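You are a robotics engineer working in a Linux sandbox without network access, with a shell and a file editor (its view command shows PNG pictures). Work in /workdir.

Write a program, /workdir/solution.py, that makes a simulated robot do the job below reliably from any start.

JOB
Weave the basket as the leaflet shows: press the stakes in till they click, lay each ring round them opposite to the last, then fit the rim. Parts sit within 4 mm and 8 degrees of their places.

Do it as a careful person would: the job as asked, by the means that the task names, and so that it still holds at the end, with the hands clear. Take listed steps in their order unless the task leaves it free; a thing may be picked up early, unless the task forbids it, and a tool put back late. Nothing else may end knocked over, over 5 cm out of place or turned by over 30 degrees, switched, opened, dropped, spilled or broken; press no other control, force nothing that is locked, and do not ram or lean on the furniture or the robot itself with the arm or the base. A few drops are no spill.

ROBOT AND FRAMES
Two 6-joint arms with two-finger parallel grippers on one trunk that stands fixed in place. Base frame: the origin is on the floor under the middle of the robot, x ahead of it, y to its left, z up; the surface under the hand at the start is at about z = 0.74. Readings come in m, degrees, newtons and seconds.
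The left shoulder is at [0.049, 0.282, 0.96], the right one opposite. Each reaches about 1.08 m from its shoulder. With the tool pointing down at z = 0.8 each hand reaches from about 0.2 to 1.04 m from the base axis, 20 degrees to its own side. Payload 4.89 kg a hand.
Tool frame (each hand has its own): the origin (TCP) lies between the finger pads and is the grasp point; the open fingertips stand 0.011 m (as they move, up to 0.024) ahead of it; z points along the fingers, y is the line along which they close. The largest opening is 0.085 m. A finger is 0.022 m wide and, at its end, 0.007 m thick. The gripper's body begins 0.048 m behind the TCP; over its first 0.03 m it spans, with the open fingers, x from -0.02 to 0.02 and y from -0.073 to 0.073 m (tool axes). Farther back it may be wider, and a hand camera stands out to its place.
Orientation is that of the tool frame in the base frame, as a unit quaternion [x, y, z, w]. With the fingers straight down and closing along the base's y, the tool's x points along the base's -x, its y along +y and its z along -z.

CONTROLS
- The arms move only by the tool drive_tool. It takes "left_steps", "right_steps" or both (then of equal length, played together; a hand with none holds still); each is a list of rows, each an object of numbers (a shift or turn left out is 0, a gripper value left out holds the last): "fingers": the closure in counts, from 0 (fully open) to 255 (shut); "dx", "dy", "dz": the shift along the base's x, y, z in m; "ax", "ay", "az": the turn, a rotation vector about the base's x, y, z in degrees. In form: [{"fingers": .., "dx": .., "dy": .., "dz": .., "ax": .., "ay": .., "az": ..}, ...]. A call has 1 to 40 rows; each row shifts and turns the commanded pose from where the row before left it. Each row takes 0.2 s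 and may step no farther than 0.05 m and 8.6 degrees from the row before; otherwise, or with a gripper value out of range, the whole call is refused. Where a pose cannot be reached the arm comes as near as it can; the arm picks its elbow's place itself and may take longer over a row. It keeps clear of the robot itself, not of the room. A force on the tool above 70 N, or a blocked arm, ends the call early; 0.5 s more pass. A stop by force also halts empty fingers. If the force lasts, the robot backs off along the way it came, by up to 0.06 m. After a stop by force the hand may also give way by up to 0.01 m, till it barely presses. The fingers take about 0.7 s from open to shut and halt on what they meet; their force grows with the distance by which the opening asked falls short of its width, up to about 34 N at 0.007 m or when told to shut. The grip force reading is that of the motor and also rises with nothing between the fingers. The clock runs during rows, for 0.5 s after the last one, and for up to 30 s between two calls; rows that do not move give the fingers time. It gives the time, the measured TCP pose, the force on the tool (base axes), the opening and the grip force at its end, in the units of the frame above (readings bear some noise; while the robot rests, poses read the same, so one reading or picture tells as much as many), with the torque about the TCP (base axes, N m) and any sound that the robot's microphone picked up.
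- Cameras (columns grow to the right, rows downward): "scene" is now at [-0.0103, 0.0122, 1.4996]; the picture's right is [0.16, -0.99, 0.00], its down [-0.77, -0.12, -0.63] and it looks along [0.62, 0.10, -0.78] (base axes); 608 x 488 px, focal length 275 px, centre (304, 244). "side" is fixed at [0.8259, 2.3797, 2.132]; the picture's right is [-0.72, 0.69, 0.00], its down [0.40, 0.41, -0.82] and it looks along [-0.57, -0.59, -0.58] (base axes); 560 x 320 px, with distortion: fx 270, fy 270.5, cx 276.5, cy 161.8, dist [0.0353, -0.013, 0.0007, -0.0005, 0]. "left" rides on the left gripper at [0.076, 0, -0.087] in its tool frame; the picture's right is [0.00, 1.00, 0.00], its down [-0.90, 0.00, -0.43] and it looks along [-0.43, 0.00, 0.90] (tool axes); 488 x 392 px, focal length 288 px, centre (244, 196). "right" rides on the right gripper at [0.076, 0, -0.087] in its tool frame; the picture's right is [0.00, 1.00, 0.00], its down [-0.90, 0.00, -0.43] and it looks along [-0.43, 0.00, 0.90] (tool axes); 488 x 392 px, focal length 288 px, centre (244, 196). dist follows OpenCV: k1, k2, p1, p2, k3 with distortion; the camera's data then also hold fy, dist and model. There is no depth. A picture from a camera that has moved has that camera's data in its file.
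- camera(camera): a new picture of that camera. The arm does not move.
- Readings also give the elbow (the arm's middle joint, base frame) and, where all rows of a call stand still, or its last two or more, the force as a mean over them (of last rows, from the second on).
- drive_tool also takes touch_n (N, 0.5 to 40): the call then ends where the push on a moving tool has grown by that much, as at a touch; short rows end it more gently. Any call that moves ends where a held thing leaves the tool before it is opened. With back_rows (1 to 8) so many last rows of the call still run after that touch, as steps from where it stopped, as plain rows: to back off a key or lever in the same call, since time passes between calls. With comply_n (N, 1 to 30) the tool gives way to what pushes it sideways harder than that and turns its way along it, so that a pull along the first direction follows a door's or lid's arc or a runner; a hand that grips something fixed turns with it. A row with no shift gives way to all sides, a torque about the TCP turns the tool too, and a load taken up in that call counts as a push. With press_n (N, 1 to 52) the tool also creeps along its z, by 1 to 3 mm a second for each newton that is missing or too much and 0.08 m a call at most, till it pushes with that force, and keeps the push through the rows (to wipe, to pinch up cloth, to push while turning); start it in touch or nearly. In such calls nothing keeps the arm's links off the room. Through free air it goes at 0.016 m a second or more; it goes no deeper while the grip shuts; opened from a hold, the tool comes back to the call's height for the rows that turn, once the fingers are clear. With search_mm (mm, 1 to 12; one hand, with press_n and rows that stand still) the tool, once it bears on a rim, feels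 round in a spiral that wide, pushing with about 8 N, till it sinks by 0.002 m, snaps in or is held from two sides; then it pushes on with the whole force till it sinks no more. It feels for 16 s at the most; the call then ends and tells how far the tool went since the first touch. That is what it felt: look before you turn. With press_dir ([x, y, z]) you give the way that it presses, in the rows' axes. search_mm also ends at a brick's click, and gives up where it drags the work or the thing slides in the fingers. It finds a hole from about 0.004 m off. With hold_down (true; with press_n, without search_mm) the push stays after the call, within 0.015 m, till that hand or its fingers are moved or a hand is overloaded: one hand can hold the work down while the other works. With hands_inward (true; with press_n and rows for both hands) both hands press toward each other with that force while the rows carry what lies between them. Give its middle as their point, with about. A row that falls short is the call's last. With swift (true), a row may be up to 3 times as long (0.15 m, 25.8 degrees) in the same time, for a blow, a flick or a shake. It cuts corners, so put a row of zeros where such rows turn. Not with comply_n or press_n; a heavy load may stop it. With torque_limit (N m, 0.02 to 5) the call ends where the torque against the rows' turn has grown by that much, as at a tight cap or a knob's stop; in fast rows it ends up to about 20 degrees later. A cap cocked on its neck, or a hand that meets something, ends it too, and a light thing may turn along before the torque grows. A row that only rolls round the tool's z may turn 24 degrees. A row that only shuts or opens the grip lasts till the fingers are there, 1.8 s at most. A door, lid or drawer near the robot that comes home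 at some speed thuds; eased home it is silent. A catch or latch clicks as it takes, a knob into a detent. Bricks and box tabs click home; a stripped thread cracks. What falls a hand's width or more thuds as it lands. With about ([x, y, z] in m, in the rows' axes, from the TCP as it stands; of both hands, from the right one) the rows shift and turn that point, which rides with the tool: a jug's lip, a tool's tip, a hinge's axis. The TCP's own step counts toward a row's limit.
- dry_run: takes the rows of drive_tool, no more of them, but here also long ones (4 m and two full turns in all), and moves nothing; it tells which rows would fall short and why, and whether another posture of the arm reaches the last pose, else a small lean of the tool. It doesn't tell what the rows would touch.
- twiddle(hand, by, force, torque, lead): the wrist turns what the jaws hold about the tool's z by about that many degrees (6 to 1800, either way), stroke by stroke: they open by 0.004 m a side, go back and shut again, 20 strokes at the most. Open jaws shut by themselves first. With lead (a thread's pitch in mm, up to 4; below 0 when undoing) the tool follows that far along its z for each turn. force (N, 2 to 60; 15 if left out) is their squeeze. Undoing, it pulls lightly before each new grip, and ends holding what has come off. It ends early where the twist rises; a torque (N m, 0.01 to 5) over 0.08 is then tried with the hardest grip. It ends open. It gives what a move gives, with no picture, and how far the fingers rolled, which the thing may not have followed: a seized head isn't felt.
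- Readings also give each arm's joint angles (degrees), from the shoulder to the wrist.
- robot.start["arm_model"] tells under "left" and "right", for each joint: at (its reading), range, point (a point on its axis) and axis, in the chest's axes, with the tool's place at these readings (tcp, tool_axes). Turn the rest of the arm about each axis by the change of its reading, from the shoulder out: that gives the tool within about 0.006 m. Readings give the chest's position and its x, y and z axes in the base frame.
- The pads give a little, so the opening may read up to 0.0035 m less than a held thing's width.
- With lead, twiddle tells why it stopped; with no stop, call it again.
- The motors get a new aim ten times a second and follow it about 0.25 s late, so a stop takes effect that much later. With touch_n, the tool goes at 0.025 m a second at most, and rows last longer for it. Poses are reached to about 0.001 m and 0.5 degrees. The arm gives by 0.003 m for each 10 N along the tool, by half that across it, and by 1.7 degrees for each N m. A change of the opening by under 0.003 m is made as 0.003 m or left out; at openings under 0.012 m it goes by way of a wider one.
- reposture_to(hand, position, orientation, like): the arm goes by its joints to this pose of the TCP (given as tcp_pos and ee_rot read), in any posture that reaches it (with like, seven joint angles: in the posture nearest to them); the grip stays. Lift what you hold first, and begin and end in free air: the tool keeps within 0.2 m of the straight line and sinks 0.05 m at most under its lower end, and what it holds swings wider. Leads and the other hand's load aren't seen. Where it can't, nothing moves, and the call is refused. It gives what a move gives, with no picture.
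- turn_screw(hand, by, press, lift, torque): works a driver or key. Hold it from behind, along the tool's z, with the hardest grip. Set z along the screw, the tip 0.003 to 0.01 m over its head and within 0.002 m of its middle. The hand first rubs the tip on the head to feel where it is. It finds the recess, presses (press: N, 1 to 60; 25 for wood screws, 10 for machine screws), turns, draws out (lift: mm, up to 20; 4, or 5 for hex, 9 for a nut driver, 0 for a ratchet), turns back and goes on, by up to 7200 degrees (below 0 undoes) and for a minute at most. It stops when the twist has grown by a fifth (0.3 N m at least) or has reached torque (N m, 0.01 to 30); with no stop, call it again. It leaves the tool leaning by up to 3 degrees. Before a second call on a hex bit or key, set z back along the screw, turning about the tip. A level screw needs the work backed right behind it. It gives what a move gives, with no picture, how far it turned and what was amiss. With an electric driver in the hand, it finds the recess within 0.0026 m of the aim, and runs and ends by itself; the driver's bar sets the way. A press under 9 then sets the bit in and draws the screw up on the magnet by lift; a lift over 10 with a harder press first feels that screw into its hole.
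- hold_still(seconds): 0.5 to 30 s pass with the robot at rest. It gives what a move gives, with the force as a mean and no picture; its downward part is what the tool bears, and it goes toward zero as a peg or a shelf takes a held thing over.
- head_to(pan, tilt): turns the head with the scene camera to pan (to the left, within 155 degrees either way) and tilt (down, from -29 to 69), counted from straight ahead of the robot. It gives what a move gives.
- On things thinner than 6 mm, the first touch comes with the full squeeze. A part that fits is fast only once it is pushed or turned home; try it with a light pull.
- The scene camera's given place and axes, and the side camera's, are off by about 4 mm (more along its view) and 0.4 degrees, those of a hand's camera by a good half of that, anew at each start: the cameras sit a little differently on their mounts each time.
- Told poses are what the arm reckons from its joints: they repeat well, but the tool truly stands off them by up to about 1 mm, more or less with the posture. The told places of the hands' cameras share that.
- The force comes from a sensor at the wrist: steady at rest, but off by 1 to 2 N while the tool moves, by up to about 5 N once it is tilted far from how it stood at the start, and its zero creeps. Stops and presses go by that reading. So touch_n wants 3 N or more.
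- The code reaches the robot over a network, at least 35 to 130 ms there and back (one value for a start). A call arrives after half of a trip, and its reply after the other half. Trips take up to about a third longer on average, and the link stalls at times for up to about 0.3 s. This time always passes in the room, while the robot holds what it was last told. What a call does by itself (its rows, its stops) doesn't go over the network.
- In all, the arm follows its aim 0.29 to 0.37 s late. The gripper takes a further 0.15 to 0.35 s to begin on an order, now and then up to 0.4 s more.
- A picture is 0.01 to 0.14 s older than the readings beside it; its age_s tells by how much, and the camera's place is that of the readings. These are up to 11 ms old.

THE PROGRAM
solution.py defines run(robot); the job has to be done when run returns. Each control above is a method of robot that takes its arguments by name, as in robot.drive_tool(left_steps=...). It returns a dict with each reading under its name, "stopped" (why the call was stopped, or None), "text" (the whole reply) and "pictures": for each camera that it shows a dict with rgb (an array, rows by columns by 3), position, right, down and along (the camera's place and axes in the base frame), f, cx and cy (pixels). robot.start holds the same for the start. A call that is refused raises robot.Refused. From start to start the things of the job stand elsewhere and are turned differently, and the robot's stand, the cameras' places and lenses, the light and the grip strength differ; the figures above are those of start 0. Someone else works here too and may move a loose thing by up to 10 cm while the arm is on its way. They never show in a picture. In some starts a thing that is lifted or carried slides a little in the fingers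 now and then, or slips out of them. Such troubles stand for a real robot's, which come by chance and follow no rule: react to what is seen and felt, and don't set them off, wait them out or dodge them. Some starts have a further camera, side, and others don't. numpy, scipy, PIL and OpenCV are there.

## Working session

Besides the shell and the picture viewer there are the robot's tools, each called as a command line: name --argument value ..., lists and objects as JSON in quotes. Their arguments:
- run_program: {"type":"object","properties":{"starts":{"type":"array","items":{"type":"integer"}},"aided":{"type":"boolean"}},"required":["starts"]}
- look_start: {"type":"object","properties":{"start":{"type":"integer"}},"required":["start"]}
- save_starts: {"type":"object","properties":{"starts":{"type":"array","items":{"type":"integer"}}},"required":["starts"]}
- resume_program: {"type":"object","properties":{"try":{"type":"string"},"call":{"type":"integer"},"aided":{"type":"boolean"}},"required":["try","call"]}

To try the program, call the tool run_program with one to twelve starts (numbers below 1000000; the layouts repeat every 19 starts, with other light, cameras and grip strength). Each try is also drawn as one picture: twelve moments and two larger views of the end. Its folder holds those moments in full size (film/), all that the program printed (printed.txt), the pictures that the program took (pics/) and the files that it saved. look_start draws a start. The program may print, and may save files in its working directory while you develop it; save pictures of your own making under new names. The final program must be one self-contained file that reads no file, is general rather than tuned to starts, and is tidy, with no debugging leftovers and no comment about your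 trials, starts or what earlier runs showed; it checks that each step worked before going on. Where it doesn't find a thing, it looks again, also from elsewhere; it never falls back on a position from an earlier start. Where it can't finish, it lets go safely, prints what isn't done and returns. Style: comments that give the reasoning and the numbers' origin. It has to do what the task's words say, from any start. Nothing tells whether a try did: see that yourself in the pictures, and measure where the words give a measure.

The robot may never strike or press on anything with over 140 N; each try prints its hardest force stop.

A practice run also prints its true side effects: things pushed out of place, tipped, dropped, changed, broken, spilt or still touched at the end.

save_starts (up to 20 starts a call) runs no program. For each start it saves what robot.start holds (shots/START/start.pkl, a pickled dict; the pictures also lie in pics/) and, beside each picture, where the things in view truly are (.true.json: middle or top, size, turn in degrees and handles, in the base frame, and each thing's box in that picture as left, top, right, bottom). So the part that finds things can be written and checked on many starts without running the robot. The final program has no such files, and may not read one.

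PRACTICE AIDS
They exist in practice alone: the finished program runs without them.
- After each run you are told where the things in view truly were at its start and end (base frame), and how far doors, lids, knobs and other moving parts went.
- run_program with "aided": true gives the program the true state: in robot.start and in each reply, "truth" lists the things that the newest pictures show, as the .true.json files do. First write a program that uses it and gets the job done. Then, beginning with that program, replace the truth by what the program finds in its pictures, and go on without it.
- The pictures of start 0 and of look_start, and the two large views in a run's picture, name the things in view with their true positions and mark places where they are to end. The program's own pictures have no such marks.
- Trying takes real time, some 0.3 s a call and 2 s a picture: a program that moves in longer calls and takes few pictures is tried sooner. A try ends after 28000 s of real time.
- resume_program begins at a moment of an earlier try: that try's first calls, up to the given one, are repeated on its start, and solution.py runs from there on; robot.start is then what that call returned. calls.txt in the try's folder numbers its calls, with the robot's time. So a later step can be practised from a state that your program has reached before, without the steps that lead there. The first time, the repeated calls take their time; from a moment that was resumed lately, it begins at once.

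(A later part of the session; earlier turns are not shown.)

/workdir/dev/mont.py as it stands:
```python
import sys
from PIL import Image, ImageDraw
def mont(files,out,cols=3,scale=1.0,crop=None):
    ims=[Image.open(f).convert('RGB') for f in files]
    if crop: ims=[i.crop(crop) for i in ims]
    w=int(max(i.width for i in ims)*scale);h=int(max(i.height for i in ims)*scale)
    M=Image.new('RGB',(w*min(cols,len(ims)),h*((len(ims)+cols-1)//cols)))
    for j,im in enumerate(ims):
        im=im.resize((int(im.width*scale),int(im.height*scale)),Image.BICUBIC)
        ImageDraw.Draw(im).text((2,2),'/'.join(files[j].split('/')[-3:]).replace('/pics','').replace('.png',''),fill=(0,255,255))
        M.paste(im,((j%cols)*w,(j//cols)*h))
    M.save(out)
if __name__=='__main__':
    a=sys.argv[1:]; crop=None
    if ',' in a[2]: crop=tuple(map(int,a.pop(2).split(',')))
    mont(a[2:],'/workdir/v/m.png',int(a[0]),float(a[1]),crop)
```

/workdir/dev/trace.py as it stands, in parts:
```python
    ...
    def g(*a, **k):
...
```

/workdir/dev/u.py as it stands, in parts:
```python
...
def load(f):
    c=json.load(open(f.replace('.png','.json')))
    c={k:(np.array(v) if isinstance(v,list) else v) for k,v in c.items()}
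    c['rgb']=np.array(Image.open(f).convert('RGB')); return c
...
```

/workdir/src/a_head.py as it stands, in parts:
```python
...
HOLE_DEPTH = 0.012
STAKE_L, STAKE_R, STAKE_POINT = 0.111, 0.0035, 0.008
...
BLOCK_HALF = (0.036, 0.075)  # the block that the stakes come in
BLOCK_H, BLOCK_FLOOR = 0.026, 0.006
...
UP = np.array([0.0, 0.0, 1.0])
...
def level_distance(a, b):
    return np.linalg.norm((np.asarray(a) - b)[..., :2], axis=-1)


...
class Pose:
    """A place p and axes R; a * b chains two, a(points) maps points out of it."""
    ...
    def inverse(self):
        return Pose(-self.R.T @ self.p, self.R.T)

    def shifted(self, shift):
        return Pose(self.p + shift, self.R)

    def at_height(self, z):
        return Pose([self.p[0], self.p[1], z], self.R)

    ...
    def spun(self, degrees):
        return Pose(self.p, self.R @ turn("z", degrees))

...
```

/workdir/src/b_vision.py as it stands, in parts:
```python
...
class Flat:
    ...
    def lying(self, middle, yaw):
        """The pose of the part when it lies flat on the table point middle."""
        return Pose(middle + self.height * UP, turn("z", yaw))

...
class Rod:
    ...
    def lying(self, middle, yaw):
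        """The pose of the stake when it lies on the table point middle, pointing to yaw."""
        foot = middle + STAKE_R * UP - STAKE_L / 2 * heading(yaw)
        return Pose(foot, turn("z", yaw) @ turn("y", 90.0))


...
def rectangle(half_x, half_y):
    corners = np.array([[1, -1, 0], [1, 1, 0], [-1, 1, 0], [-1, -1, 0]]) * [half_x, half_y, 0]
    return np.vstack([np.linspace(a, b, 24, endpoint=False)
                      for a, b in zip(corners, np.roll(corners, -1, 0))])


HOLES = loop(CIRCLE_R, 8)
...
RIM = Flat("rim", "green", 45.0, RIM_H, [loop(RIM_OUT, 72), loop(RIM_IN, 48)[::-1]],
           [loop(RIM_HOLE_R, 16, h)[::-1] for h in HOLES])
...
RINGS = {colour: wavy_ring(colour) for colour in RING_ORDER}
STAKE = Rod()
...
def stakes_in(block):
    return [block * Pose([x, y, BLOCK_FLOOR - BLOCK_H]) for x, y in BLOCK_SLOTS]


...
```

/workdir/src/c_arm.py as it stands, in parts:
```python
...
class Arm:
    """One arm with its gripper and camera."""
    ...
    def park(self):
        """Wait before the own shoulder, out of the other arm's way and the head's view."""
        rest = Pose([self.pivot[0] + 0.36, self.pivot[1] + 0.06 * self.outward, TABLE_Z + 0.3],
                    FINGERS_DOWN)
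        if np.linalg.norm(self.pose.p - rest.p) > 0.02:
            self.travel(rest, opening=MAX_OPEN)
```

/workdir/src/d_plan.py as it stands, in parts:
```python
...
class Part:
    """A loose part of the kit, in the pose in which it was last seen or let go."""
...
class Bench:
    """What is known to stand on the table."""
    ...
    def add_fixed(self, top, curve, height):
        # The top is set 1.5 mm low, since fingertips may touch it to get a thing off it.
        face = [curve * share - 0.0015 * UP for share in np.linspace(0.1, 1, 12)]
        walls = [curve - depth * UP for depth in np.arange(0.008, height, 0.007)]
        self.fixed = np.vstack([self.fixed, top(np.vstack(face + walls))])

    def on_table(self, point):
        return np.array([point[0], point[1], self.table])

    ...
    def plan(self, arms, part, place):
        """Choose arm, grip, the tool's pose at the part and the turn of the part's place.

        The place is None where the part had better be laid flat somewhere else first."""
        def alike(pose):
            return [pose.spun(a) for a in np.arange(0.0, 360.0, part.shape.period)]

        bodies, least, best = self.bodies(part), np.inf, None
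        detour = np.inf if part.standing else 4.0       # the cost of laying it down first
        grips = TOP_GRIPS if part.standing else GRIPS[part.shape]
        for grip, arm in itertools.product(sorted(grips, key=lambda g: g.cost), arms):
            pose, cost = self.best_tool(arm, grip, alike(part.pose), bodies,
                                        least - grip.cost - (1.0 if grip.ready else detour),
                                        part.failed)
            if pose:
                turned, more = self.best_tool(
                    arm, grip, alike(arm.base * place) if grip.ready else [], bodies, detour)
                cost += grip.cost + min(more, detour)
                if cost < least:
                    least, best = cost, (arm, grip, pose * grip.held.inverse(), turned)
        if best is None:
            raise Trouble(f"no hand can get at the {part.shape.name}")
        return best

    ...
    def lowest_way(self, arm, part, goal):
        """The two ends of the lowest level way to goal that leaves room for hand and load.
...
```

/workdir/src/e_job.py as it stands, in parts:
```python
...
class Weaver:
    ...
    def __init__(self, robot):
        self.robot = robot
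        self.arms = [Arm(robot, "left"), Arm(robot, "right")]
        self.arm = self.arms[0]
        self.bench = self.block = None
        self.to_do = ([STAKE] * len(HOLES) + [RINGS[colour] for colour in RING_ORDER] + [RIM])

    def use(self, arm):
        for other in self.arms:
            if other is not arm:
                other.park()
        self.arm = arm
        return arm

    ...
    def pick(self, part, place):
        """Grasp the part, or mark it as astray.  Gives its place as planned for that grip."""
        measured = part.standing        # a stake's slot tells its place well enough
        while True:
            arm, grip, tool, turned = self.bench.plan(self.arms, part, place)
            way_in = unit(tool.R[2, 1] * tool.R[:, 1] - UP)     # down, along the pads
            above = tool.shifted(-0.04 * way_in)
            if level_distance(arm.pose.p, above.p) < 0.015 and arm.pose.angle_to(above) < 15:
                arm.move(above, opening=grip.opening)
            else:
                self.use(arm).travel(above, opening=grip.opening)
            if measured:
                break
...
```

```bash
    def is_laid(self, part, place):
        """Look, from a second side if need be, whether the ring or rim sits in its place."""
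        arm, views = self.arm, []
        place, target = arm.base * place, arm.base.p + 0.05 * UP
        yaw = np.clip(wrap(arm.pose.yaw - arm.facing(target)), -90, 90)
        for yaw in (yaw, yaw - np.copysign(60.0, yaw)):
            arm.travel(arm.viewpoint(target, 0.21, yaw), opening=MAX_OPEN)
            views.append(arm.look())
            pose, quality = fit(part.shape, views, place, (0.002, 0.002, 0.003, 2, 2, 2), 0.003)
            if (quality > 0.5 and has_its_colour(part.shape, pose, views)
                    and np.linalg.norm(pose.p - place.p) < 0.003 and pose.angle_to(place) < 5):
                return True
        return False

    def thread_on(self, part, seat):
        """Lower the held ring or rim over the stakes; tell whether it went down."""
        arm = self.arm
        tips = arm.base.p[2] - HOLE_DEPTH + STAKE_L
        hover = seat.at_height(tips + part.shape.height + 0.018)
        if not self.carry(part, hover):
            return False
        for _ in range(3):
            if not (self.measure(part, (0, 6, -6)) or self.measure(part, range(-36, 37, 6))):
                return False
            arm.settle(hover.shifted(-0.012 * UP) * part.held.inverse())
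            # The palm must stay off the stakes' points; the lower rings slide the rest.
            goal = seat.shifted(-0.002 * UP) * part.held.inverse()
            goal = goal.at_height(max(goal.p[2], tips - 0.038))
            arm.move(goal, step=0.004, touch_n=5)
            if arm.pose.p[2] < goal.p[2] + 0.005:
                self.let_go(part)
                return True
            arm.move(hover * part.held.inverse(), step=0.008)
        return False

    def install(self, part, place):
        """Bring the part to its place on the base, starting afresh after any mishap."""
        put = self.press_in if part.shape is STAKE else self.thread_on
        for _ in range(10):
            try:
                if part.astray:
                    self.seek(part)
                seat = self.pick(part, place)
                done = seat is not None and put(part, seat)
                if self.arm.holding:
                    self.set_aside(part)
            except Slipped:
                self.let_go(part)
                part.astray, done = True, False
            if part.shape is not STAKE and level_distance(part.middle, self.bench.base.p) < 0.02:
                done = self.is_laid(part, place)
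                part.astray = not done
            if done:
                part.pose = self.bench.base * place
                self.to_do.remove(part.shape)
                return
        raise Trouble(f"a {part.shape.name} would not go in its place")

    def set_stakes(self):
        # The nearest stake goes in the farthest hole, so that none is in the way of the next.
        base = self.bench.base
        stakes = sorted((part for part in self.bench.parts if part.shape is STAKE),
                        key=lambda part: level_distance(part.middle, base.p))
        holes = sorted(HOLES, key=lambda hole: -level_distance(base(hole), self.block.p))
        for count, part in enumerate(stakes):
            try:
                self.install(part, Pose(holes[0] - HOLE_DEPTH * UP))
                holes.pop(0)
            except Trouble:
                # One that fell among the others may be got at once they are gone.
                if count >= len(HOLES):
                    raise
                part.astray = True
                stakes.append(part)

    def weave(self):
        """Lay the rings, each turned by one stake from the last, and then the rim."""
        waiting = [part for part in self.bench.parts if part.shape is not STAKE]
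        height = 0.0
        for count, shape in enumerate(list(self.to_do)):
            part = min((part for part in waiting if part.shape is shape),
                       key=lambda part: part.astray)
            height += shape.height
            self.install(part, Pose(height * UP).spun(45.0 * count))
            waiting.remove(part)

    def withdraw(self):
        """Put down what is still held, and take both hands clear."""
        for arm in sorted(self.arms, key=lambda arm: arm is not self.arm):
            if arm.holding:
                arm.holding = 0.0
                arm.move(arm.pose.at_height(TABLE_Z), step=0.005, touch_n=4)
                arm.fingers(arm.width + 0.012)
            arm.park()


def run(robot):
    weaver = Weaver(robot)
    try:
        weaver.survey()
        weaver.set_stakes()
        weaver.weave()
        print("Done: eight stakes clicked in; eight rings and the rim seen in their places.")
    except (Trouble, robot.Refused) as trouble:
        print(f"Stopped: {trouble}.  Not fitted:", ", ".join(s.name for s in weaver.to_do))
    weaver.withdraw()
E
cat > dev/trace.py <<'E'


# ===== DEV ONLY =====
import pickle, time, traceback
np.set_printoptions(precision=4, suppress=True, linewidth=200)
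LOG, TXT, DEPTH = [], [], [0]
def say(*a): TXT.append('  ' * DEPTH[0] + ' '.join(str(x) for x in a))
def brief(x):
    if isinstance(x, Pose): return f'P{x.p} y{x.yaw:.0f} t{x.tilt:.0f}'
    if isinstance(x, Part): return f'<{x.shape.name} {x.middle} t{x.pose.tilt:.0f} y{x.pose.yaw:.0f}{" astray" * x.astray}>'
    if isinstance(x, Grip): return f'G(pinch{x.pinch.p} w{x.width} c{x.cost:.1f} a{180 - x.held.tilt:.0f} h{x.held.inverse()(x.pinch.p)[2]:.3f} {x.ready})'
    if isinstance(x, Arm): return x.side
    if isinstance(x, View): return f'V{getattr(x, "n", "")}'
    if isinstance(x, (Flat, Rod)): return x.name
    if isinstance(x, np.ndarray) and x.size > 6: return f'[{len(x)}]'
    if isinstance(x, (list, tuple)): return '(' + ', '.join(brief(y) for y in x[:6]) + ')'
    if isinstance(x, (float, np.floating)): return f'{x:.3f}'
    return str(x)
COUNT = {}
def traced(owner, name, skip=1):
    get = owner.get if isinstance(owner, dict) else lambda n: getattr(owner, n)
    f = get(name)
    def g(*a, **k):
        COUNT[name] = COUNT.get(name, 0) + 1
        say('>' + name, *[brief(x) for x in a[skip:]]); n = len(TXT); DEPTH[0] += 1; t = time.process_time()
        if name == 'hunt': LOG.append(dict(tag='hunt', shape=a[0].name, views=[v.n for v in a[1]], middle=a[2], rest=a[3:]))
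        try: r = f(*a, **k)
        except Exception as e:
            DEPTH[0] -= 1; say('!' + name, repr(e)); raise
        DEPTH[0] -= 1; t = time.process_time() - t
        out = f' = {brief(r)}' + (f' [{t:.0f}s]' if t > 2 else '')
        if len(TXT) == n: TXT[-1] += out
        else: say('<' + name + out)
        return r
    owner.__setitem__(name, g) if isinstance(owner, dict) else setattr(owner, name, g)
for n in 'calibrate_on find_block seek confirm pick measure set_aside press_in is_laid thread_on install'.split(): traced(Weaver, n)
for n in 'plan lowest_way'.split(): traced(Bench, n, 9)
for n in 'fit_held hunt'.split(): traced(globals(), n, 9)
def _look(self):
    rep = self.robot.camera(camera=self.side); pic = dict(rep['pictures'][self.side])
    v = View(pic, self.mount, self.pose, self.width); v.n = len(LOG)
    pic['rgb'] = cv2.imencode('.png', pic['rgb'])[1].tobytes()
    LOG.append(dict(tag='look', cam=self.side, pic=pic, truth=rep.get('truth'), mount=self.mount, tool=(self.pose.p, self.pose.R), width=self.width,
                    parts=[(p.shape.name, p.pose.p, p.pose.R, p.astray) for p in W[0].bench.parts] if W[0].bench else []))
    say('look', v.n); return v
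Arm.look = _look
_note = Arm.note
def note(self, reply):
    _note(self, reply); self.reply = reply
Arm.note = note
_drive = Arm.drive
RNG = np.random.default_rng()
DROP = []
def drive(self, rows, **o):
    if DROP and self.holding and not o and 'fingers' not in rows[0]:
        DROP[0] -= len(rows)
        if DROP[0] < 0:
            _drive(self, rows[:DROP.pop()] + [{}]); say('INJECTED DROP', self.pose.p); COUNT['injected'] = COUNT.get('injected', 0) + 1
            self.holding = 0.0; self.fingers(self.width + 0.008); raise Slipped
    try: _drive(self, rows, **o)
    except Slipped:
        say('SLIPPED', self.pose.p); print('SLIPPED', self.pose.p, self.width); raise
    finally:
        r = self.reply
        if o or self.stopped or r.get('heard') or (len(rows) == 2 and 'fingers' in rows[0]):
            say(f'drive t{r["t"]:.0f}', self.side, o, self.pose.p, 'w', self.width, r[self.side + '_ft_force'], self.stopped[:40], r.get('heard', ''))
Arm.drive = drive
_carry = Weaver.carry
def carry(self, part, pose):
    if not hasattr(part, 'once') and RNG.random() < INJECT.get(part.shape.name.split()[-1], 0):
        DROP[:] = [int(RNG.integers(2, 20 if part.shape is STAKE else 26))]
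    part.once = True
    try: return _carry(self, part, pose)
    finally: DROP.clear()
Weaver.carry = carry
W = []
_init = Weaver.__init__
def init(self, robot): W.append(self); _init(self, robot)
Weaver.__init__ = init
_survey = Weaver.survey
def survey(self):
    _survey(self); say('base', brief(self.bench.base), 'block', brief(self.block), [brief(a.base) for a in self.arms])
    for p in self.bench.parts[8:]: say(brief(p))
    LOG.append(dict(tag='bench', base=(self.bench.base.p, self.bench.base.R), block=(self.block.p, self.block.R), clutter=np.float32(self.bench.clutter)))
Weaver.survey = survey
_run = run
def run(robot):
    try: _run(robot)
    except Exception: print(traceback.format_exc()[-900:])
    finally:
        print({k: v for k, v in COUNT.items() if k in 'seek hunt pick measure set_aside injected'.split()}, f'cpu {time.process_time():.0f}')
        pickle.dump(LOG, open('data.pkl', 'wb')); open('log.txt', 'w').write('\n'.join(TXT) + '\n')
E
cat > dev/build.sh <<'E'
#!/bin/bash
cd /workdir; cat src/[a-e]_*.py > solution.py
if [ -n "$1" ]; then cat dev/trace.py >> solution.py; echo "INJECT = ${2:-dict()}" >> solution.py; fi
python -c "import time;t=time.time();exec(open('solution.py').read());print('ok',len(GRIPS[STAKE]),round(time.time()-t,1))"
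E
chmod +x dev/build.sh; dev/build.sh dev; tail -c 100 src/a_head.py | cat -A | tail -3
```

```text
        return float(np.degrees(np.arccos(np.clip(self.R[2, 2], -1, 1))))$
$
$Traceback (most recent call last):
  File "<string>", line 1, in <module>
    import time;t=time.time();exec(open('solution.py').read());print('ok',len(GRIPS[STAKE]),round(time.time()-t,1))
                              ~~~~^^^^^^^^^^^^^^^^^^^^^^^^^^^^
  File "<string>", line 783, in <module>
  File "<string>", line 780, in stake_grips
    return umr_minimum(a, axis, None, out, keepdims, initial, where)
ValueError: zero-size array to reduction operation minimum which has no identity
```

run_program --starts '[0,1]' --aided true

```text
start 0: the program crashed; ended at 0 s after 0 calls; force stops 0; side effects: none; picture: runs/007_start0/film.png
truly, at the start (base frame, m): orange wavy ring middle [0.413, 0.153, 0.745], turned -90.0 degrees; orange wavy ring middle [0.54, -0.148, 0.745], turned -45.0 degrees; white wavy ring middle [0.708, 0.388, 0.745], turned -82.0 degrees; green wavy ring middle [0.66, -0.022, 0.745], turned -52.0 degrees; green wavy ring middle [0.505, -0.016, 0.745], turned -96.0 degrees; white wavy ring middle [0.531, 0.283, 0.745], turned -3.0 degrees; orange wavy ring middle [0.66, -0.147, 0.745], turned -97.0 degrees; orange wavy ring middle [0.66, 0.257, 0.745], turned -45.0 degrees; basket rim middle [0.76, 0.117, 0.744], turned -80.0 degrees; rolled paper stake middle [0.758, -0.038, 0.802], turned 90.0 degrees; rolled paper stake middle [0.758, -0.078, 0.802], turned 90.0 degrees; rolled paper stake middle [0.758, -0.118, 0.802], turned 90.0 degrees; rolled paper stake middle [0.758, -0.158, 0.801], turned 90.0 degrees; rolled paper stake middle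 [0.802, -0.038, 0.802], turned 90.0 degrees; rolled paper stake middle [0.802, -0.077, 0.802], turned 90.0 degrees; rolled paper stake middle [0.802, -0.117, 0.802], turned 90.0 degrees
truly, at the end (base frame, m): orange wavy ring middle [0.413, 0.153, 0.745], turned -90.0 degrees; orange wavy ring middle [0.54, -0.148, 0.745], turned -45.0 degrees; white wavy ring middle [0.708, 0.388, 0.745], turned -82.0 degrees; green wavy ring middle [0.66, -0.022, 0.745], turned -52.0 degrees; green wavy ring middle [0.505, -0.016, 0.745], turned -96.0 degrees; white wavy ring middle [0.531, 0.283, 0.745], turned -3.0 degrees; orange wavy ring middle [0.66, -0.147, 0.745], turned -97.0 degrees; orange wavy ring middle [0.66, 0.257, 0.745], turned -45.0 degrees; basket rim middle [0.76, 0.117, 0.744], turned -80.0 degrees; rolled paper stake middle [0.758, -0.038, 0.802], turned 90.0 degrees; rolled paper stake middle [0.758, -0.078, 0.802], turned 90.0 degrees; rolled paper stake middle [0.758, -0.118, 0.802], turned 90.0 degrees; rolled paper stake middle [0.758, -0.158, 0.801], turned 90.0 degrees; rolled paper stake middle [0.802, -0.038, 0.802], turned 90.0 degrees; rolled paper stake middle [0.802, -0.077, 0.802], turned 90.0 degrees; rolled paper stake middle [0.802, -0.117, 0.802], turned 90.0 degrees
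Traceback (most recent call last):
  File "solution.py", line 783, in <module>
    GRIPS = {STAKE: stake_grips(), RIM: rim_grips(), **{ring: ring_grips() for ring in RINGS.values()}}
                    ~~~~~~~~~~~^^
  File "solution.py", line 780, in stake_grips
    return [g for g in grips if gaps(Pose(), palm, g.held(STAKE.body)).min() > 0.005]
                                ~~~~~~~~~~~~~~~~~~~~~~~~~~~~~~~~~~~~~~~~~~^^
ValueError: zero-size array to reduction operation minimum which has no identity

start 1: the program crashed; ended at 0 s after 0 calls; force stops 0; side effects: none; picture: runs/007_start1/film.png
truly, at the start (base frame, m): orange wavy ring middle [0.575, 0.146, 0.745], turned -78.0 degrees; orange wavy ring middle [0.59, -0.248, 0.745], turned -45.0 degrees; white wavy ring middle [0.71, 0.283, 0.745], turned -83.0 degrees; green wavy ring middle [0.71, -0.122, 0.745], turned -52.0 degrees; green wavy ring middle [0.493, -0.026, 0.745], turned -67.0 degrees; white wavy ring middle [0.59, 0.282, 0.745], turned -38.0 degrees; orange wavy ring middle [0.715, -0.25, 0.745], turned -97.0 degrees; orange wavy ring middle [0.71, 0.157, 0.745], turned -45.0 degrees; basket rim middle [0.81, 0.017, 0.744], turned -80.0 degrees; rolled paper stake middle [0.808, -0.138, 0.802], turned 90.0 degrees; rolled paper stake middle [0.808, -0.178, 0.802], turned 90.0 degrees; rolled paper stake middle [0.808, -0.218, 0.802], turned 90.0 degrees; rolled paper stake middle [0.808, -0.258, 0.801], turned 90.0 degrees; rolled paper stake middle [0.852, -0.138, 0.802], turned 90.0 degrees; rolled paper stake middle [0.852, -0.177, 0.802], turned 90.0 degrees; rolled paper stake middle [0.852, -0.217, 0.802], turned 90.0 degrees
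truly, at the end (base frame, m): orange wavy ring middle [0.575, 0.146, 0.745], turned -78.0 degrees; orange wavy ring middle [0.59, -0.248, 0.745], turned -45.0 degrees; white wavy ring middle [0.71, 0.283, 0.745], turned -83.0 degrees; green wavy ring middle [0.71, -0.122, 0.745], turned -52.0 degrees; green wavy ring middle [0.493, -0.026, 0.745], turned -67.0 degrees; white wavy ring middle [0.59, 0.282, 0.745], turned -38.0 degrees; orange wavy ring middle [0.715, -0.25, 0.745], turned -97.0 degrees; orange wavy ring middle [0.71, 0.157, 0.745], turned -45.0 degrees; basket rim middle [0.81, 0.017, 0.744], turned -80.0 degrees; rolled paper stake middle [0.808, -0.138, 0.802], turned 90.0 degrees; rolled paper stake middle [0.808, -0.178, 0.802], turned 90.0 degrees; rolled paper stake middle [0.808, -0.218, 0.802], turned 90.0 degrees; rolled paper stake middle [0.808, -0.258, 0.801], turned 90.0 degrees; rolled paper stake middle [0.852, -0.138, 0.802], turned 90.0 degrees; rolled paper stake middle [0.852, -0.177, 0.802], turned 90.0 degrees; rolled paper stake middle [0.852, -0.217, 0.802], turned 90.0 degrees
Traceback (most recent call last):
  File "solution.py", line 783, in <module>
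    GRIPS = {STAKE: stake_grips(), RIM: rim_grips(), **{ring: ring_grips() for ring in RINGS.values()}}
                    ~~~~~~~~~~~^^
  File "solution.py", line 780, in stake_grips
    return [g for g in grips if gaps(Pose(), palm, g.held(STAKE.body)).min() > 0.005]
                                ~~~~~~~~~~~~~~~~~~~~~~~~~~~~~~~~~~~~~~~~~~^^
ValueError: zero-size array to reduction operation minimum which has no identity
```

```bash
cd /workdir && ls src runs && grep -n "palm, g.held" src/d_plan.py
sed -i 's/return \[g for g in grips if gaps(Pose(), palm, g.held(STAKE.body)).min() > 0.005\]/return [g for g in grips if (gaps(Pose(), palm, g.held(STAKE.body)) > 0.005).all()]/' src/d_plan.py && dev/build.sh dev
cat > dev/t_planner.py <<'E'
import pickle,time,sys
exec(''.join(open(f'/workdir/src/{n}.py').read() for n in 'a_head b_vision c_arm d_plan e_job'.split()))
np.set_printoptions(precision=3,suppress=True,linewidth=200)
class Rb: start=pickle.load(open('/workdir/shots/0/start.pkl','rb'))
for B in ([.605,.117,.768],[.755,.167,.768],[.755,.017,.768]):
    arms=[Arm(Rb,'left'),Arm(Rb,'right')]; base=Pose(B)
    for a in arms: a.base=base
    b=Bench(base); K=base.shifted([.175,-.215,-.002]); b.add_fixed(K,rectangle(*BLOCK_HALF),BLOCK_H)
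    b.parts=[Part(STAKE,p) for p in stakes_in(K)]
    st=sorted(b.parts,key=lambda p:level_distance(p.middle,base.p)); holes=sorted(HOLES,key=lambda h:-level_distance(base(h),K.p))
    T=b.on_table(B)
    extra=[(Part(STAKE,STAKE.lying(T+[-.1,-.1,0],y)),Pose(holes[-1]-.012*UP)) for y in (0.,100.)]
    jobs=[(p,Pose(h-.012*UP)) for p,h in zip(st,holes)]
    jobs=jobs[:7]+extra+jobs[7:]+[(Part(RINGS['white'],RINGS['white'].lying(T+[.103,.271,0],8.)),Pose(.03*UP)),(Part(RINGS['green'],RINGS['white'].lying(T+[.055,-.139,0],38.)),Pose(.04*UP).spun(45)),(Part(RIM,RIM.lying(T+[.155,0,0],10.)),Pose(.088*UP))]
    for p,pl in jobs:
        t=time.time()
        try: arm,g,tool,seat=b.plan(arms,p,pl)
        except Trouble as e: print(e); continue
        t=time.time()-t
        if seat is None: print(p.shape.name,'aside'); continue
        goal=seat*g.held.inverse(); arm.pose=tool; p.grip,p.held=g,g.held
        hov=(seat.shifted(.024*UP) if p.shape is STAKE else seat.at_height(.895))*g.held.inverse()
        u=time.time(); w=b.lowest_way(arm,p,hov)
        print(p.shape.name,arm.side,f'{t:.1f}s {time.time()-u:.1f}s a{180-g.held.tilt:.0f}',g.pinch.p,tool.p,round(tool.yaw),goal.p,round(goal.yaw),'way',round(w[0].p[2],3))
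        if p in b.parts: p.pose=seat
E
python dev/t_planner.py
```

```text
runs:
002_start0
003_start0
004_start0
005_start1
005_start13
005_start14
005_start5
005_start7
005_start8
006_start0
007_start0
007_start1

src:
a_head.py
b_vision.py
c_arm.py
d_plan.py
e_job.py
75:    return [g for g in grips if gaps(Pose(), palm, g.held(STAKE.body)).min() > 0.005]
ok 753 0.5
stake left 0.0s 0.0s a15 [0.003 0.    0.012] [ 0.758 -0.038  0.849] -45 [0.577 0.145 0.859] -15 way 0.884
stake left 0.0s 0.0s a15 [0.003 0.    0.012] [ 0.758 -0.078  0.849] -45 [0.605 0.157 0.859] 15 way 0.884
stake left 0.0s 0.0s a15 [0.003 0.    0.012] [ 0.802 -0.038  0.849] -60 [0.565 0.117 0.859] 45 way 0.884
stake left 0.0s 0.0s a15 [0.003 0.    0.012] [ 0.802 -0.078  0.849] -60 [0.633 0.145 0.859] -30 way 0.884
stake left 0.0s 0.0s a15 [0.003 0.    0.012] [ 0.758 -0.118  0.849] -45 [0.577 0.089 0.859] -60 way 0.884
stake left 0.0s 0.0s a15 [0.003 0.    0.012] [ 0.802 -0.118  0.849] -60 [0.645 0.117 0.859] -60 way 0.884
stake right 0.0s 0.0s a15 [0.003 0.    0.012] [ 0.758 -0.158  0.849] 15 [0.605 0.077 0.859] -15 way 0.884
stake right 0.8s 0.1s a60 [-0.009  0.     0.022] [0.505 0.017 0.767] 0 [0.645 0.068 0.812] 120 way 0.932
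stake right 0.7s 0.1s a60 [-0.009  0.     0.022] [0.501 0.039 0.767] 100 [0.639 0.066 0.834] 105 way 0.954
stake right 0.0s 0.0s a15 [0.003 0.    0.012] [ 0.802 -0.158  0.849] 15 [0.633 0.089 0.859] 45 way 0.884
white ring aside
green ring aside
rim left 0.0s 0.0s a0 [-0.     0.     0.021] [0.768 0.155 0.766] -12 [0.59  0.153 0.874] 22 way 0.913
stake left 0.0s 0.0s a15 [0.003 0.    0.012] [0.908 0.012 0.849] -45 [0.727 0.195 0.859] -15 way 0.884
stake left 0.0s 0.0s a15 [0.003 0.    0.012] [ 0.908 -0.028  0.849] -45 [0.755 0.207 0.859] 15 way 0.884
stake left 0.0s 0.0s a30 [0.003 0.    0.012] [0.949 0.013 0.848] -15 [0.713 0.165 0.858] 45 way 0.895
stake left 0.0s 0.0s a30 [0.003 0.    0.012] [ 0.95  -0.025  0.848] -60 [0.78  0.197 0.858] -30 way 0.883
stake right 0.0s 0.0s a15 [0.003 0.    0.012] [ 0.908 -0.068  0.849] -15 [0.727 0.139 0.859] 90 way 0.884
stake right 0.0s 0.0s a15 [0.003 0.    0.012] [ 0.952 -0.068  0.849] 0 [0.795 0.167 0.859] 90 way 0.884
stake right 0.0s 0.0s a15 [0.003 0.    0.012] [ 0.908 -0.108  0.849] 15 [0.755 0.127 0.859] -15 way 0.884
stake left 0.8s 0.1s a60 [-0.009  0.     0.022] [0.655 0.067 0.767] 0 [0.783 0.115 0.812] 90 way 0.944
stake right 0.7s 0.1s a60 [-0.009  0.     0.022] [0.649 0.1   0.767] 100 [0.789 0.116 0.845] 105 way 0.965
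stake right 0.0s 0.0s a15 [0.003 0.    0.012] [ 0.952 -0.108  0.849] 15 [0.783 0.139 0.859] 45 way 0.884
white ring aside
green ring aside
rim left 0.0s 0.0s a0 [-0.     0.     0.021] [0.918 0.205 0.766] -12 [0.74  0.203 0.874] 22 way 0.913
stake right 0.0s 0.0s a15 [0.003 0.    0.012] [ 0.908 -0.138  0.849] -15 [0.727 0.045 0.859] 30 way 0.884
stake right 0.0s 0.0s a15 [0.003 0.    0.012] [ 0.908 -0.178  0.849] -15 [0.755 0.057 0.859] 15 way 0.884
stake right 0.0s 0.0s a15 [0.003 0.    0.012] [ 0.952 -0.138  0.849] 60 [0.715 0.017 0.859] 60 way 0.884
stake right 0.0s 0.0s a15 [0.003 0.    0.012] [ 0.952 -0.178  0.849] 60 [0.783 0.045 0.859] -15 way 0.884
stake right 0.0s 0.0s a15 [0.003 0.    0.012] [ 0.908 -0.218  0.849] -15 [ 0.727 -0.011  0.859] 90 way 0.884
stake right 0.0s 0.0s a15 [0.003 0.    0.012] [ 0.952 -0.218  0.849] -15 [0.795 0.017 0.859] 90 way 0.884
stake right 0.0s 0.0s a15 [0.003 0.    0.012] [ 0.908 -0.258  0.849] 0 [ 0.755 -0.023  0.859] -15 way 0.884
stake right 0.7s 0.1s a60 [-0.009  0.     0.022] [ 0.655 -0.083  0.767] 0 [ 0.789 -0.034  0.812] 105 way 0.932
stake right 0.7s 0.1s a60 [-0.009  0.     0.022] [ 0.651 -0.061  0.767] 100 [ 0.789 -0.034  0.834] 105 way 0.954
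stake right 0.0s 0.0s a15 [0.003 0.    0.012] [ 0.952 -0.258  0.849] 0 [ 0.783 -0.011  0.859] 45 way 0.884
white ring aside
green ring aside
rim left 0.0s 0.0s a0 [-0.     0.     0.021] [0.872 0.025 0.766] 78 [0.74  0.053 0.874] 22 way 0.913
```

```bash
cd /workdir && cat > dev/ed.py <<'E'
def sub(name,*pairs):
    p=f'/workdir/src/{name}.py' if '/' not in name else name; s=open(p).read()
    for a,b in zip(pairs[::2],pairs[1::2]):
        assert s.count(a)==1,(s.count(a),a)
        s=s.replace(a,b)
    open(p,'w').write(s)
E
PYTHONPATH=dev python - <<'E'
from ed import sub
sub('c_arm','self.pivot[0] + 0.36, self.pivot[1] + 0.06 * self.outward','self.pivot[0] + 0.31, self.pivot[1] + 0.16 * self.outward')
sub('d_plan','''        The place is None where the part had better be laid flat somewhere else first."""''','''        The first arm is preferred.  The place is None where the part had better be laid
        flat somewhere else first."""''',
'''        bodies, least, best = self.bodies(part), np.inf, None
''','''        if part.shape is not STAKE:
            # The palm must stay off the stakes' points; the lower rings slide the rest.
            place = place.at_height(max(place.p[2], STAKE_L - HOLE_DEPTH - 0.0425))
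        bodies, least, best = self.bodies(part), np.inf, None
''','cost += grip.cost + min(more, detour)','cost += grip.cost + min(more, detour) + 0.4 * arms.index(arm)')
sub('e_job','''            # The palm must stay off the stakes' points; the lower rings slide the rest.
''','','''            goal = goal.at_height(max(goal.p[2], tips - 0.038))
''','','''        self.arm = self.arms[0]
''','','''        self.arms = [Arm(robot, "left"), Arm(robot, "right")]
''','''        self.arms = [Arm(robot, "left"), Arm(robot, "right")]
        self.arm, self.other = self.arms
''','''        for other in self.arms:
            if other is not arm:
                other.park()
        self.arm = arm
''','''        if arm is not self.arm:
            self.arm.park()
            self.arm, self.other = arm, self.arm
''','self.bench.plan(self.arms, part, place)','self.bench.plan([self.arm, self.other], part, place)',
'sorted(self.arms, key=lambda arm: arm is not self.arm)','(self.arm, self.other)')
E
dev/build.sh dev && python dev/t_planner.py | grep -v "^stake"
```

```text
ok 753 0.5
white ring left 0.0s 0.0s a0 [0.   0.   0.01] [0.721 0.405 0.756] 53 [0.62  0.102 0.831] -45 way 0.902
green ring left 0.0s 0.0s a0 [0.   0.   0.01] [ 0.681 -0.025  0.756] -7 [0.626 0.117 0.831] 0 way 0.902
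rim left 0.0s 0.0s a0 [-0.     0.     0.021] [0.768 0.155 0.766] -12 [0.59  0.153 0.874] 22 way 0.913
white ring left 0.0s 0.0s a0 [0.   0.   0.01] [0.871 0.455 0.756] 53 [0.77  0.152 0.831] -45 way 0.902
green ring left 0.0s 0.0s a0 [0.   0.   0.01] [0.831 0.025 0.756] -7 [0.776 0.167 0.831] 0 way 0.902
rim left 0.0s 0.0s a0 [-0.     0.     0.021] [0.918 0.205 0.766] -12 [0.74  0.203 0.874] 22 way 0.913
white ring left 0.0s 0.0s a0 [0.   0.   0.01] [0.875 0.275 0.756] -37 [0.77  0.002 0.831] -45 way 0.902
green ring right 0.0s 0.0s a0 [0.   0.   0.01] [ 0.831 -0.125  0.756] -7 [0.776 0.017 0.831] 0 way 0.902
rim left 0.0s 0.0s a0 [-0.     0.     0.021] [0.872 0.025 0.766] 78 [0.74  0.053 0.874] 22 way 0.913
```

run_program --starts '[0,1,5]' --aided true

```text
start 0: the program ran to its end; ended at 182 s after 85 calls; force stops 0; side effects: none; picture: runs/008_start0/film.png
truly, at the start (base frame, m): orange wavy ring middle [0.413, 0.153, 0.745], turned -90.0 degrees; orange wavy ring middle [0.54, -0.148, 0.745], turned -45.0 degrees; white wavy ring middle [0.708, 0.388, 0.745], turned -82.0 degrees; green wavy ring middle [0.66, -0.022, 0.745], turned -52.0 degrees; green wavy ring middle [0.505, -0.016, 0.745], turned -96.0 degrees; white wavy ring middle [0.531, 0.283, 0.745], turned -3.0 degrees; orange wavy ring middle [0.66, -0.147, 0.745], turned -97.0 degrees; orange wavy ring middle [0.66, 0.257, 0.745], turned -45.0 degrees; basket rim middle [0.76, 0.117, 0.744], turned -80.0 degrees; rolled paper stake middle [0.758, -0.038, 0.802], turned 90.0 degrees; rolled paper stake middle [0.758, -0.078, 0.802], turned 90.0 degrees; rolled paper stake middle [0.758, -0.118, 0.802], turned 90.0 degrees; rolled paper stake middle [0.758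, -0.158, 0.801], turned 90.0 degrees; rolled paper stake middle [0.802, -0.038, 0.802], turned 90.0 degrees; rolled paper stake middle [0.802, -0.077, 0.802], turned 90.0 degrees; rolled paper stake middle [0.802, -0.117, 0.802], turned 90.0 degrees
truly, at the end (base frame, m): orange wavy ring middle [0.413, 0.153, 0.745], turned -90.0 degrees; orange wavy ring middle [0.54, -0.148, 0.745], turned -45.0 degrees; white wavy ring middle [0.708, 0.388, 0.745], turned -82.0 degrees; green wavy ring middle [0.66, -0.022, 0.745], turned -52.0 degrees; green wavy ring middle [0.505, -0.016, 0.745], turned -96.0 degrees; white wavy ring middle [0.531, 0.283, 0.745], turned -3.0 degrees; orange wavy ring middle [0.66, -0.147, 0.745], turned -97.0 degrees; orange wavy ring middle [0.66, 0.257, 0.745], turned -45.0 degrees; basket rim middle [0.76, 0.117, 0.744], turned -80.0 degrees; rolled paper stake middle [0.758, -0.038, 0.802], turned 90.0 degrees; rolled paper stake middle [0.758, -0.078, 0.802], turned 90.0 degrees; rolled paper stake middle [0.758, -0.118, 0.802], turned 90.0 degrees; rolled paper stake middle [0.758, -0.158, 0.801], turned 90.0 degrees; rolled paper stake middle [0.802, -0.038, 0.802], turned 90.0 degrees; rolled paper stake middle [0.802, -0.077, 0.802], turned 90.0 degrees; rolled paper stake middle [0.802, -0.158, 0.801], turned 90.0 degrees
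Stopped: the base is not to be seen.  Not fitted: stake, stake, stake, stake, stake, stake, stake, stake, orange ring, orange ring, white ring, green ring, green ring, white ring, orange ring, orange ring, rim
{} cpu 3

start 1: the program ran to its end; ended at 27 s after 18 calls; force stops 0; side effects: none; picture: runs/008_start1/film.png
truly, at the start (base frame, m): orange wavy ring middle [0.575, 0.146, 0.745], turned -78.0 degrees; orange wavy ring middle [0.59, -0.248, 0.745], turned -45.0 degrees; white wavy ring middle [0.71, 0.283, 0.745], turned -83.0 degrees; green wavy ring middle [0.71, -0.122, 0.745], turned -52.0 degrees; green wavy ring middle [0.493, -0.026, 0.745], turned -67.0 degrees; white wavy ring middle [0.59, 0.282, 0.745], turned -38.0 degrees; orange wavy ring middle [0.715, -0.25, 0.745], turned -97.0 degrees; orange wavy ring middle [0.71, 0.157, 0.745], turned -45.0 degrees; basket rim middle [0.81, 0.017, 0.744], turned -80.0 degrees; rolled paper stake middle [0.808, -0.138, 0.802], turned 90.0 degrees; rolled paper stake middle [0.808, -0.178, 0.802], turned 90.0 degrees; rolled paper stake middle [0.808, -0.218, 0.802], turned 90.0 degrees; rolled paper stake middle [0.808, -0.258, 0.801], turned 90.0 degrees; rolled paper stake middle [0.852, -0.138, 0.802], turned 90.0 degrees; rolled paper stake middle [0.852, -0.177, 0.802], turned 90.0 degrees; rolled paper stake middle [0.852, -0.217, 0.802], turned 90.0 degrees
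truly, at the end (base frame, m): orange wavy ring middle [0.575, 0.146, 0.745], turned -78.0 degrees; orange wavy ring middle [0.59, -0.248, 0.745], turned -45.0 degrees; white wavy ring middle [0.71, 0.283, 0.745], turned -83.0 degrees; green wavy ring middle [0.71, -0.122, 0.745], turned -52.0 degrees; green wavy ring middle [0.493, -0.026, 0.745], turned -67.0 degrees; white wavy ring middle [0.59, 0.282, 0.745], turned -38.0 degrees; orange wavy ring middle [0.715, -0.25, 0.745], turned -97.0 degrees; orange wavy ring middle [0.71, 0.157, 0.745], turned -45.0 degrees; basket rim middle [0.81, 0.017, 0.744], turned -80.0 degrees; rolled paper stake middle [0.808, -0.138, 0.802], turned 90.0 degrees; rolled paper stake middle [0.808, -0.178, 0.802], turned 90.0 degrees; rolled paper stake middle [0.808, -0.218, 0.802], turned 90.0 degrees; rolled paper stake middle [0.808, -0.258, 0.801], turned 90.0 degrees; rolled paper stake middle [0.852, -0.138, 0.802], turned 90.0 degrees; rolled paper stake middle [0.852, -0.177, 0.802], turned 90.0 degrees; rolled paper stake middle [0.852, -0.217, 0.802], turned 90.0 degrees
Stopped: the base is not to be seen.  Not fitted: stake, stake, stake, stake, stake, stake, stake, stake, orange ring, orange ring, white ring, green ring, green ring, white ring, orange ring, orange ring, rim
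{} cpu 1

start 5: the program ran to its end; ended at 189 s after 85 calls; force stops 0; side effects: none; picture: runs/008_start5/film.png
truly, at the start (base frame, m): orange wavy ring middle [0.669, 0.151, 0.745], turned -92.0 degrees; orange wavy ring middle [0.69, -0.247, 0.745], turned -45.0 degrees; white wavy ring middle [0.881, 0.291, 0.745], turned -93.0 degrees; green wavy ring middle [0.81, -0.122, 0.745], turned -52.0 degrees; green wavy ring middle [0.583, -0.048, 0.745], turned -111.0 degrees; white wavy ring middle [0.69, 0.283, 0.745], turned -38.0 degrees; orange wavy ring middle [0.81, -0.247, 0.745], turned -97.0 degrees; orange wavy ring middle [0.834, 0.17, 0.745], turned 13.0 degrees; basket rim middle [0.895, 0.021, 0.744], turned -80.0 degrees; rolled paper stake middle [0.908, -0.137, 0.802], turned 90.0 degrees; rolled paper stake middle [0.908, -0.177, 0.802], turned 90.0 degrees; rolled paper stake middle [0.952, -0.137, 0.802], turned 90.0 degrees; coin cell middle [0.67, -0.427, 0.756], turned -90.0 degrees; paper shade middle [0.76, -0.352, 0.775], turned -90.0 degrees; tea light body middle [0.67, -0.497, 0.747], turned -90.0 degrees; gold bead middle [0.74, -0.442, 0.749], turned 90.0 degrees
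truly, at the end (base frame, m): orange wavy ring middle [0.669, 0.151, 0.745], turned -92.0 degrees; orange wavy ring middle [0.69, -0.247, 0.745], turned -45.0 degrees; white wavy ring middle [0.881, 0.291, 0.745], turned -93.0 degrees; green wavy ring middle [0.81, -0.122, 0.745], turned -52.0 degrees; green wavy ring middle [0.583, -0.048, 0.745], turned -111.0 degrees; white wavy ring middle [0.69, 0.283, 0.745], turned -38.0 degrees; orange wavy ring middle [0.81, -0.247, 0.745], turned -97.0 degrees; orange wavy ring middle [0.834, 0.17, 0.745], turned 13.0 degrees; basket rim middle [0.895, 0.021, 0.744], turned -80.0 degrees; rolled paper stake middle [0.908, -0.137, 0.802], turned 90.0 degrees; rolled paper stake middle [0.952, -0.177, 0.802], turned 90.0 degrees; tea light body middle [0.67, -0.497, 0.747], turned -90.0 degrees; yellow painting t-shirt middle [0.662, 0.746, 0.772], its own corners (two of the hem, then the upper outer ends) [[0.741, 0.751, 0.741], [0.669, 0.742, 0.741], [0.612, 0.845, 0.741], [0.716, 0.67, 0.741]], the middle of its top edge [0.578, 0.769, 0.745], 20% lying open; coin cell middle [0.67, -0.427, 0.756], turned -90.0 degrees
Stopped: the base is not to be seen.  Not fitted: stake, stake, stake, stake, stake, stake, stake, stake, orange ring, orange ring, white ring, green ring, green ring, white ring, orange ring, orange ring, rim
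{} cpu 3
```

```bash
cd /workdir && cat runs/008_start0/log.txt | tr '\n' ';' | cut -c1-900; echo; cat runs/008_start1/log.txt; head -20 runs/008_start0/calls.txt | cut -c1-200; ls runs/008_start0/pics | grep png | head -20; python dev/mont.py 4 0.7 $(ls runs/008_start0/pics/*.png | grep -v 000_ | head -7) $(ls runs/008_start1/pics/*left.png | grep -v 000_ | head -1)
```

```text
>calibrate_on left P[0.6011 0.1207 0.768 ] y-0 t0;  look 0;  look 1;  look 2;  look 3;  look 4;  look 5;<calibrate_on = True;look 6;>calibrate_on right P[0.6011 0.1207 0.768 ] y-0 t0;  look 7;<calibrate_on = False;>calibrate_on left P[0.6019 0.122  0.768 ] y0 t0;  look 8;  look 9;  look 10;  look 11;  look 12;  look 13;<calibrate_on = True;look 14;>calibrate_on right P[0.6019 0.122  0.768 ] y0 t0;  look 15;<calibrate_on = False;>calibrate_on left P[0.5983 0.1183 0.768 ] y0 t0;  look 16;  look 17;  look 18;  look 19;  look 20;  look 21;<calibrate_on = True;look 22;>calibrate_on right P[0.5983 0.1183 0.768 ] y0 t0;  look 23;<calibrate_on = False;>calibrate_on left P[0.6064 0.1251 0.768 ] y-0 t0;  look 24;  look 25;  look 26;  look 27;  look 28;  look 29;<calibrate_on = True;look 30;>calibrate_on right P[0.6064 0.1251 0.768 ] y-0 t0;  look 31;<calibrate_on = False;

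>calibrate_on left P[0.6637 0.0058 0.768 ] y-0 t0
  look 0
<calibrate_on = False
>calibrate_on left P[0.6639 0.005  0.768 ] y-0 t0
  look 1
<calibrate_on = False
>calibrate_on left P[0.6687 0.0071 0.768 ] y-1 t0
  look 2
<calibrate_on = False
>calibrate_on left P[0.6592 0.0053 0.768 ] y-1 t0
  look 3
<calibrate_on = False
1 3.6 s drive_tool
2 7.2 s drive_tool
3 7.3 s camera
4 11.6 s drive_tool
5 11.7 s camera
6 16.0 s drive_tool
7 16.1 s camera
8 18.3 s drive_tool
9 18.4 s camera
10 22.2 s drive_tool
11 22.3 s camera
12 26.1 s drive_tool
13 26.2 s camera
14 28.4 s drive_tool
15 28.6 s camera
16 30.3 s drive_tool
17 34.9 s drive_tool
18 35.0 s camera
19 38.4 s drive_tool
20 44.0 s drive_tool
000_left.png
000_right.png
000_scene.png
000_side.png
004_scene.png
006_left.png
009_left.png
011_left.png
014_left.png
016_left.png
019_left.png
023_left.png
027_right.png
029_scene.png
033_left.png
036_left.png
038_left.png
041_left.png
043_left.png
046_left.png
```

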